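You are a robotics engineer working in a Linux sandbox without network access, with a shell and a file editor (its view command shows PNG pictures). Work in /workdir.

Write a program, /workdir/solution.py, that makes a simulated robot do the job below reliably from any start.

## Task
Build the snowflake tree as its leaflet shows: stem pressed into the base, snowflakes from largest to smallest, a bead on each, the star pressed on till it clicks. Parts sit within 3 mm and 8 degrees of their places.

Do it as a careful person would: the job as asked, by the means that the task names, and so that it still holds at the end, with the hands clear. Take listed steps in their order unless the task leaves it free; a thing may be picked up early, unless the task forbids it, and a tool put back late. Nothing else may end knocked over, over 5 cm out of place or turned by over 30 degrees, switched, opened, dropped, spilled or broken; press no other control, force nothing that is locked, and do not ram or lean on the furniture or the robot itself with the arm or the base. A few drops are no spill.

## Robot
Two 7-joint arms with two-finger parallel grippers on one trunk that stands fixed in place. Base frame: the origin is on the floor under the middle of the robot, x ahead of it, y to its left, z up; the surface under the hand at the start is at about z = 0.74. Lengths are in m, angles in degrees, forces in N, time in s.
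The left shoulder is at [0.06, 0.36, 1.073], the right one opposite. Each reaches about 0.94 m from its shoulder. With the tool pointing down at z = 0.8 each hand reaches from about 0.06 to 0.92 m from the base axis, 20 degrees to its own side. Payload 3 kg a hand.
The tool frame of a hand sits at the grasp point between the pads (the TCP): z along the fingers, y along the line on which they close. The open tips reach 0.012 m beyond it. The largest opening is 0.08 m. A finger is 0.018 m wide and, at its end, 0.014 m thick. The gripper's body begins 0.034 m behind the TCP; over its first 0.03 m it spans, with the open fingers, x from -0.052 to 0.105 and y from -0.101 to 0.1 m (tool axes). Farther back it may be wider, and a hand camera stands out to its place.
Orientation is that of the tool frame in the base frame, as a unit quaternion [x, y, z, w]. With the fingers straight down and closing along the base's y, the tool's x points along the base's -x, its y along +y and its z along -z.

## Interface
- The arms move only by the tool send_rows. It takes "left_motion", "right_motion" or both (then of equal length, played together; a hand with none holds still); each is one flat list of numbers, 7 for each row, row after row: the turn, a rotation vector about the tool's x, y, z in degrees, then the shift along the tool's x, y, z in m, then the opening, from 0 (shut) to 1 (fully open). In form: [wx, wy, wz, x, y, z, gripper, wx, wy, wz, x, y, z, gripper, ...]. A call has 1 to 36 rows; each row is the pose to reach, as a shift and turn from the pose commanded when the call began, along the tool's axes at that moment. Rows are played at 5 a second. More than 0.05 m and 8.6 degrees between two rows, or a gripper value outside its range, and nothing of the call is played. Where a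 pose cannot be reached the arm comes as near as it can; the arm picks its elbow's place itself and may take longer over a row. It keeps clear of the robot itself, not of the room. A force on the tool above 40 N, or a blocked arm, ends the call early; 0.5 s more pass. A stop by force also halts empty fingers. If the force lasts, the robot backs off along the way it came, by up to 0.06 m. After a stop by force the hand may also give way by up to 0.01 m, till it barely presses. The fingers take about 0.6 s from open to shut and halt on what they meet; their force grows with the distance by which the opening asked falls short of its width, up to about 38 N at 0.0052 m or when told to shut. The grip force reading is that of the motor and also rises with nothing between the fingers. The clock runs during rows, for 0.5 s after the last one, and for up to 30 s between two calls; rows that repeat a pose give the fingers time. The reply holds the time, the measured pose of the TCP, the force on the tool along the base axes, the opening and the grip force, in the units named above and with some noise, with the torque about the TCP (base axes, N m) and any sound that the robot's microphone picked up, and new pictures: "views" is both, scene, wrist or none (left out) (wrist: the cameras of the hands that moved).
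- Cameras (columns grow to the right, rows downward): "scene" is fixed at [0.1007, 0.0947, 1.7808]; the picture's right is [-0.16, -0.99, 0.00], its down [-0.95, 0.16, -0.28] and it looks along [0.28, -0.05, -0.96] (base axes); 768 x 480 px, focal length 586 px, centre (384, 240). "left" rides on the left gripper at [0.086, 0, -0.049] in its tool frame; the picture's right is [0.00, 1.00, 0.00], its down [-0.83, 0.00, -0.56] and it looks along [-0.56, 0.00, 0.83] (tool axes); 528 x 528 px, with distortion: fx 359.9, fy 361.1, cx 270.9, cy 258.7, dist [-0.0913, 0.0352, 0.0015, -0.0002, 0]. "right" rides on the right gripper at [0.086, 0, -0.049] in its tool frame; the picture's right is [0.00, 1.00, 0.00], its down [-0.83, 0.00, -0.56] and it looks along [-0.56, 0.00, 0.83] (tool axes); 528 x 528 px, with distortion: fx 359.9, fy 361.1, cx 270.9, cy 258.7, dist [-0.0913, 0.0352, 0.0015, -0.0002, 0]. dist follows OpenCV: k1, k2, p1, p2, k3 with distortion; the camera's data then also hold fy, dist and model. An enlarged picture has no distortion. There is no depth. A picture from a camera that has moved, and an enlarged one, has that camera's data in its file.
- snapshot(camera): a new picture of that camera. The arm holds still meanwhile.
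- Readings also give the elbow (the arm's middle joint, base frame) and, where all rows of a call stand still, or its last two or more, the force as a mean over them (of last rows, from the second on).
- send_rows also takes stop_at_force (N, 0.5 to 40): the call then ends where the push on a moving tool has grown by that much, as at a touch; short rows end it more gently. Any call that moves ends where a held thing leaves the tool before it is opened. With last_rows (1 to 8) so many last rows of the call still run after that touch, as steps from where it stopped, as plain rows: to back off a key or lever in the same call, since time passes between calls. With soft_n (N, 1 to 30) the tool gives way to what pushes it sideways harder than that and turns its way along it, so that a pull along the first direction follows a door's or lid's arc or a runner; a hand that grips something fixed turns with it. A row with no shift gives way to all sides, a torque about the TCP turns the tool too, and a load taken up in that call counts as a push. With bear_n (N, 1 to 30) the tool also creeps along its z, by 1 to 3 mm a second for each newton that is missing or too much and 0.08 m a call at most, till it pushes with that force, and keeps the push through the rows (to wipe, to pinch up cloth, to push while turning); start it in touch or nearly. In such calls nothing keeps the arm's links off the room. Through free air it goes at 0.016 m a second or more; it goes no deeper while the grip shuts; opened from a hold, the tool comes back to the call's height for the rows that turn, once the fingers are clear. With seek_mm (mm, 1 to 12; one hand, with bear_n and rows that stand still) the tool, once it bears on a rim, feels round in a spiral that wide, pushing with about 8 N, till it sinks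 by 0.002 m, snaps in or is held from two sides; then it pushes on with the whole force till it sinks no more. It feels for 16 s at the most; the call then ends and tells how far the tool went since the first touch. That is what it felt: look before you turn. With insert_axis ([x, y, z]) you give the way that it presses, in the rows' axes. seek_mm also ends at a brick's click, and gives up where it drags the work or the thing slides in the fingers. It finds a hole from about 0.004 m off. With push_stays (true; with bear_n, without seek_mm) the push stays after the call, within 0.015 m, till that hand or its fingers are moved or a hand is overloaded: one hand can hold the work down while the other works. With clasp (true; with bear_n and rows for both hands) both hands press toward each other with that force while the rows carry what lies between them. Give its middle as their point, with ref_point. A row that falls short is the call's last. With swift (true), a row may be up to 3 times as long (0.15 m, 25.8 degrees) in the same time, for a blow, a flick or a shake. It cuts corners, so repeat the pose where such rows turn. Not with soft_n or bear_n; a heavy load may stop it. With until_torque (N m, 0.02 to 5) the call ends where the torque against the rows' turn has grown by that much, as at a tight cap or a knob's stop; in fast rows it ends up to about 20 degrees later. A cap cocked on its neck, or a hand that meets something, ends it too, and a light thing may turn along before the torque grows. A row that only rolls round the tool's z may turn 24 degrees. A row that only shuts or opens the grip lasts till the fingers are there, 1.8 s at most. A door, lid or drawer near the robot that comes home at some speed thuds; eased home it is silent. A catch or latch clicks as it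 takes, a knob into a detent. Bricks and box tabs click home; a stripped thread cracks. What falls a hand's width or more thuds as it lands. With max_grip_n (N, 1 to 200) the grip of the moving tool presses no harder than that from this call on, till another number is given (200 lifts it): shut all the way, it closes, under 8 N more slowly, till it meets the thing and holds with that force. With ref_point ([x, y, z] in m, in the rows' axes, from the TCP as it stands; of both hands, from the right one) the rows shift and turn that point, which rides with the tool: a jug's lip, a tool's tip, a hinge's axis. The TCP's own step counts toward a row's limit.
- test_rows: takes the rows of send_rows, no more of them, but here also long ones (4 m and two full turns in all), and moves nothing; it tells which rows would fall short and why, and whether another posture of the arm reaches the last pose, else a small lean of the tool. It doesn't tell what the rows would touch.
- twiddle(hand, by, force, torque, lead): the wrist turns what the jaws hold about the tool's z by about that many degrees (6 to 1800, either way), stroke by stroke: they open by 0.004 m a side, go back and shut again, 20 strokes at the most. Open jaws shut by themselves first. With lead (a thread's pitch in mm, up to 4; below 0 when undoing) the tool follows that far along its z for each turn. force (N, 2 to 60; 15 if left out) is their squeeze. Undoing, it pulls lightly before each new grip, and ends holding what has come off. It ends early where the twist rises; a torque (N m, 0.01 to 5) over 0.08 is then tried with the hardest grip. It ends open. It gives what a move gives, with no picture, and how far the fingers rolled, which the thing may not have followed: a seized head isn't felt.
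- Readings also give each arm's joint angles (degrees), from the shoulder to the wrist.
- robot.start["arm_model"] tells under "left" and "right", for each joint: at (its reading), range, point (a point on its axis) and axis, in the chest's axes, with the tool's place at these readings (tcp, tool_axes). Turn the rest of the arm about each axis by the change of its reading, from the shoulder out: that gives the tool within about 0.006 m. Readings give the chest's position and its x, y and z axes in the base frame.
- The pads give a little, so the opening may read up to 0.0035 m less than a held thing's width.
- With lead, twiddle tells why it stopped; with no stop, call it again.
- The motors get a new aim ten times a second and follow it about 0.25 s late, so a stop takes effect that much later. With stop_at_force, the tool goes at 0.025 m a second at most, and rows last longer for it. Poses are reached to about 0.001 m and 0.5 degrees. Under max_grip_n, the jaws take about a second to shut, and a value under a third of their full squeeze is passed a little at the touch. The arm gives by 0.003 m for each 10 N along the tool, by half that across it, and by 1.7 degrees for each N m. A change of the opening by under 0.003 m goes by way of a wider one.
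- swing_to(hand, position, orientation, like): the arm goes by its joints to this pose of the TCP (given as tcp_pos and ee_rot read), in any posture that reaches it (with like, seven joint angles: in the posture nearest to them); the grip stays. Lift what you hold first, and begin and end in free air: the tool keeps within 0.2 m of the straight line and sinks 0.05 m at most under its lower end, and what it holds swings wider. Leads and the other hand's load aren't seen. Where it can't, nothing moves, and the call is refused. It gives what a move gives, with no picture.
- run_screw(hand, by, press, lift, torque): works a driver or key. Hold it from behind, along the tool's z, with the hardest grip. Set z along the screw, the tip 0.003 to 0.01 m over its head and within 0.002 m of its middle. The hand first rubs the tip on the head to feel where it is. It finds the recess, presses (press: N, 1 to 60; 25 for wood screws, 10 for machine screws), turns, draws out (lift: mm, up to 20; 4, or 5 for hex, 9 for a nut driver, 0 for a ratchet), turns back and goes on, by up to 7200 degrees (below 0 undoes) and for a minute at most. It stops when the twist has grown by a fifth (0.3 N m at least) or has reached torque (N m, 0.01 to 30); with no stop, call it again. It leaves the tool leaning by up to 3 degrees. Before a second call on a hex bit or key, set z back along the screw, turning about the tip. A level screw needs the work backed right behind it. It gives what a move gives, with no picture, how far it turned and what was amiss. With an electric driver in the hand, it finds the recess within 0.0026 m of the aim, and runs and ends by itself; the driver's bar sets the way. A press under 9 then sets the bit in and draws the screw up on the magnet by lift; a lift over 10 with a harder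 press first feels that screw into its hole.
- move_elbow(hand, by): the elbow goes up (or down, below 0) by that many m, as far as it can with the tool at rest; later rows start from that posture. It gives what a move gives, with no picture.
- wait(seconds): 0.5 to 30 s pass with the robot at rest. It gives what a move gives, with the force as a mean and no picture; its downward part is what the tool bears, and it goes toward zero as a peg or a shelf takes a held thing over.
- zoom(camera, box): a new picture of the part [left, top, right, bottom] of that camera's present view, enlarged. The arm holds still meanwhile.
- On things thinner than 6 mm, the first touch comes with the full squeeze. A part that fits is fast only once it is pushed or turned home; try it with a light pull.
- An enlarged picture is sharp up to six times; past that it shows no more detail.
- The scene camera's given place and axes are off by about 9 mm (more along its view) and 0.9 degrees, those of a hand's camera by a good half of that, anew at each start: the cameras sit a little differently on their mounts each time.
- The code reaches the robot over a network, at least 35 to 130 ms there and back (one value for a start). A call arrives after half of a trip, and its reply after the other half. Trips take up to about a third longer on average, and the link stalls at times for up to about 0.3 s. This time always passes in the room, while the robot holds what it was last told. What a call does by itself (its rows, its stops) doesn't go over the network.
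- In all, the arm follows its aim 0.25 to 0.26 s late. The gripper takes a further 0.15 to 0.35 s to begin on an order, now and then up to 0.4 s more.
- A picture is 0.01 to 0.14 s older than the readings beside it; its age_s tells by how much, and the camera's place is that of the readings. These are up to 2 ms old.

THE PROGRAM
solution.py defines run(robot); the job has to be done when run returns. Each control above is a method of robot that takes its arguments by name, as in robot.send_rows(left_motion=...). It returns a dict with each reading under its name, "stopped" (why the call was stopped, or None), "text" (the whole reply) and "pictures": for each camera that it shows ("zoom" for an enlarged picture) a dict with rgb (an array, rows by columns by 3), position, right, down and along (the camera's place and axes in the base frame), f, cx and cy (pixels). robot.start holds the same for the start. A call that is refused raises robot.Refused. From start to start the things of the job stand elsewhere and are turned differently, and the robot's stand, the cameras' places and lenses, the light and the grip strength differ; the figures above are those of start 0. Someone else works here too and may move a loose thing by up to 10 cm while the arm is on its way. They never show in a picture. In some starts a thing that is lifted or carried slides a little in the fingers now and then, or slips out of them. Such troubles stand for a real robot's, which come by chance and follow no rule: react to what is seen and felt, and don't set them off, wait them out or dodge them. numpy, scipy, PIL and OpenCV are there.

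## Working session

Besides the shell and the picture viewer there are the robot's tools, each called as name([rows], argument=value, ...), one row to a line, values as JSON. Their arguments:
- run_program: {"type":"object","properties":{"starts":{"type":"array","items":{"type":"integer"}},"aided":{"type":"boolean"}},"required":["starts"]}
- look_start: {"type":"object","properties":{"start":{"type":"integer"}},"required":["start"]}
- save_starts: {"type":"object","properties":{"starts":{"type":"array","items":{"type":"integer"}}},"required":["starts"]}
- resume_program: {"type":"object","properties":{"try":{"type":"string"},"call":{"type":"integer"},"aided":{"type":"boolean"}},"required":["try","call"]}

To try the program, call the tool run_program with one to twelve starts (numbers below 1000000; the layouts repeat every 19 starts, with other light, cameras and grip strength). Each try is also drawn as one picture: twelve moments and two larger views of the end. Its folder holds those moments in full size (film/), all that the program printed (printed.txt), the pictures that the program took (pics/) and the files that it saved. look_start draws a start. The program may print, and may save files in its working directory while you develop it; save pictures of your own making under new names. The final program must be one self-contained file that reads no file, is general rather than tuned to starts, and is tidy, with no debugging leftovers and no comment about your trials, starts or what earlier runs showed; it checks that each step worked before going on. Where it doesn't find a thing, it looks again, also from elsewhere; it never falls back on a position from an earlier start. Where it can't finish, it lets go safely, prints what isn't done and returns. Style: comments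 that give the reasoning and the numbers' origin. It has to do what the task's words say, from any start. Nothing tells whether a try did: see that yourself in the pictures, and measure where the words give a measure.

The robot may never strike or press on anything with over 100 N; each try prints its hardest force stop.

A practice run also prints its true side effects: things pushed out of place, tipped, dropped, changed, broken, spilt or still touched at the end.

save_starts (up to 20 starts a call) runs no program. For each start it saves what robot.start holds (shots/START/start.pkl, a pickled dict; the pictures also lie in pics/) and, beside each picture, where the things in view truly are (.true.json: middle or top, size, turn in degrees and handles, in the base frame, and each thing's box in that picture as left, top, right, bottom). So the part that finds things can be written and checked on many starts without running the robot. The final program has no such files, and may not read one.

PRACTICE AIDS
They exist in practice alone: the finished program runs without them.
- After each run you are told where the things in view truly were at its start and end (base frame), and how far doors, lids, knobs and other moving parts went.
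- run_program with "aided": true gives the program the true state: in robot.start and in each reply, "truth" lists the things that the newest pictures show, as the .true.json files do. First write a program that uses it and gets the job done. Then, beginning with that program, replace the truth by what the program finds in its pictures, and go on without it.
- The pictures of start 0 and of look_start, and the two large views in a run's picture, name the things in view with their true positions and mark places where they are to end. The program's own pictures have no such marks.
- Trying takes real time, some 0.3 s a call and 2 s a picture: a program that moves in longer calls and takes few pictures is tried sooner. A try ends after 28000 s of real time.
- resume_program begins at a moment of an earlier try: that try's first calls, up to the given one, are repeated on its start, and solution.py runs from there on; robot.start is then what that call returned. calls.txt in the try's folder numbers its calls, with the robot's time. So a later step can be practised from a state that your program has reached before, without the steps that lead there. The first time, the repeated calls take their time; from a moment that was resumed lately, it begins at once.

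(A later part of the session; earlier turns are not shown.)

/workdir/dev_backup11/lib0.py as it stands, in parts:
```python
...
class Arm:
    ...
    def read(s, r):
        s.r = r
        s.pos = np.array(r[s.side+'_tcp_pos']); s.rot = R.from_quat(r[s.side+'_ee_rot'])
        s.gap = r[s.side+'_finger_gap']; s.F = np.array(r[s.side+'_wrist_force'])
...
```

View /tmp/ends.png

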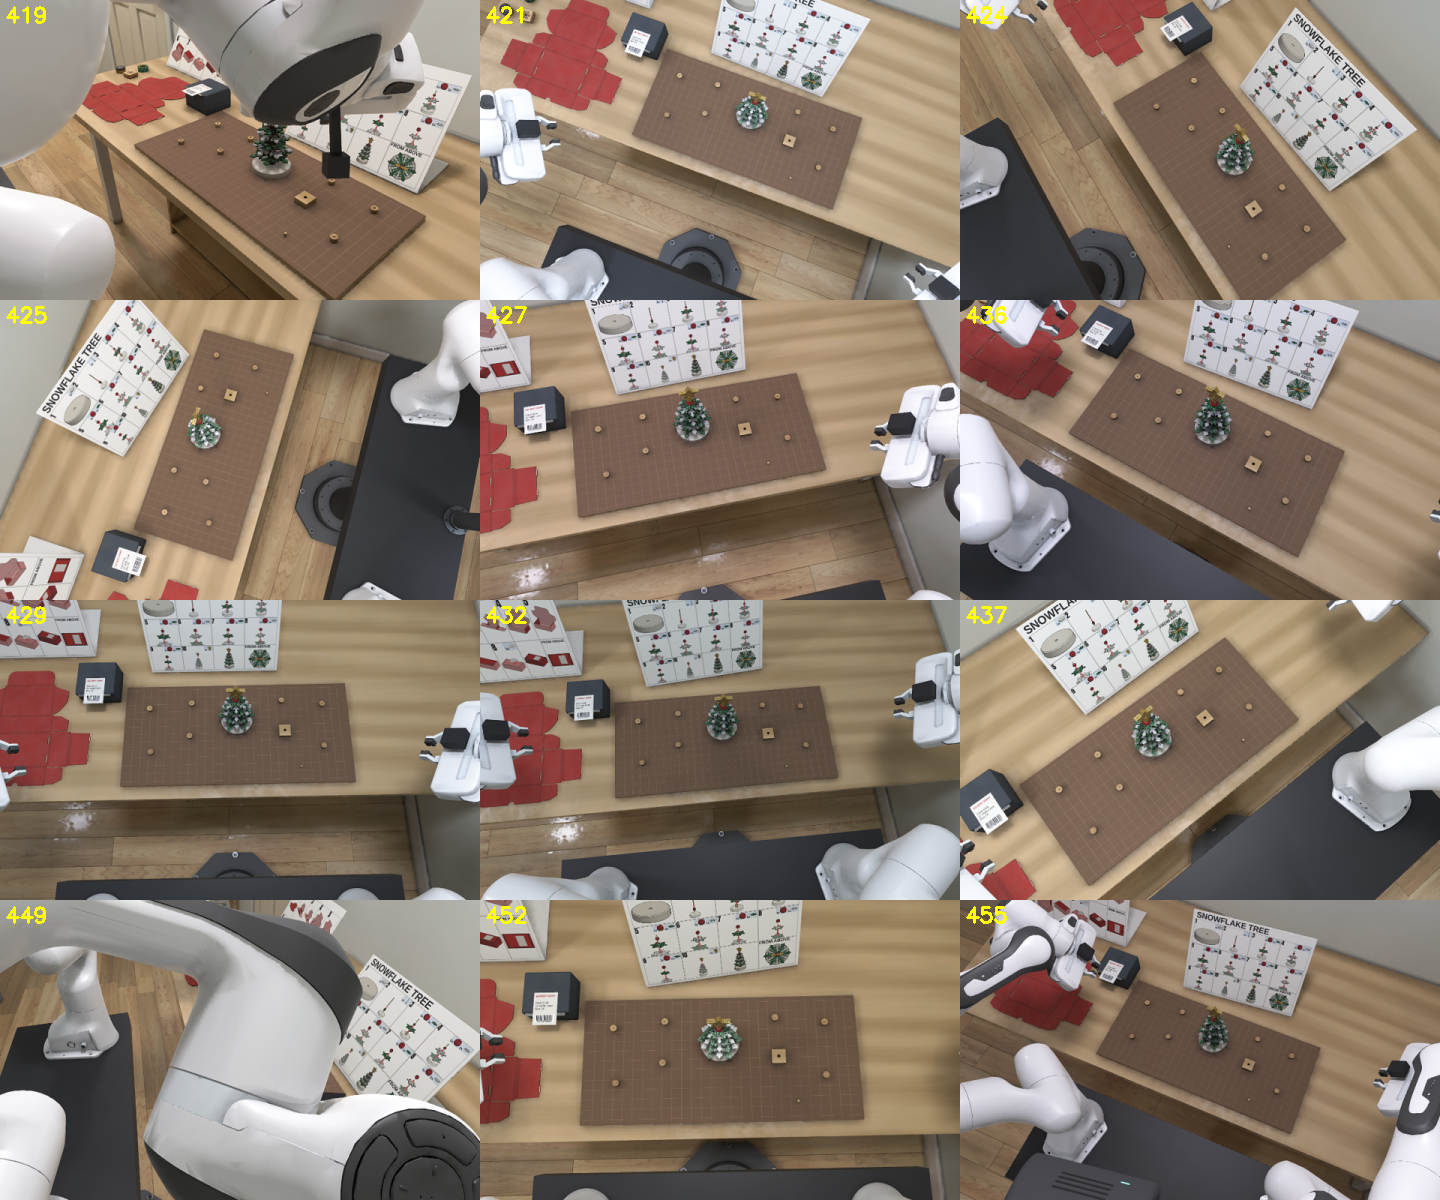

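```bash
cd /workdir && md5sum solution.py final_v3.py && python3 -c "import ast;ast.parse(open('solution.py').read());print('parses')" && wc -l solution.py && grep -nE "open\(|pickle|imwrite|imread|\.save\(|truth" solution.py | head
```

```text
daa4c7ed19abdbf6a1ef4518d56b1c5f  solution.py
daa4c7ed19abdbf6a1ef4518d56b1c5f  final_v3.py
parses
2229 solution.py
```

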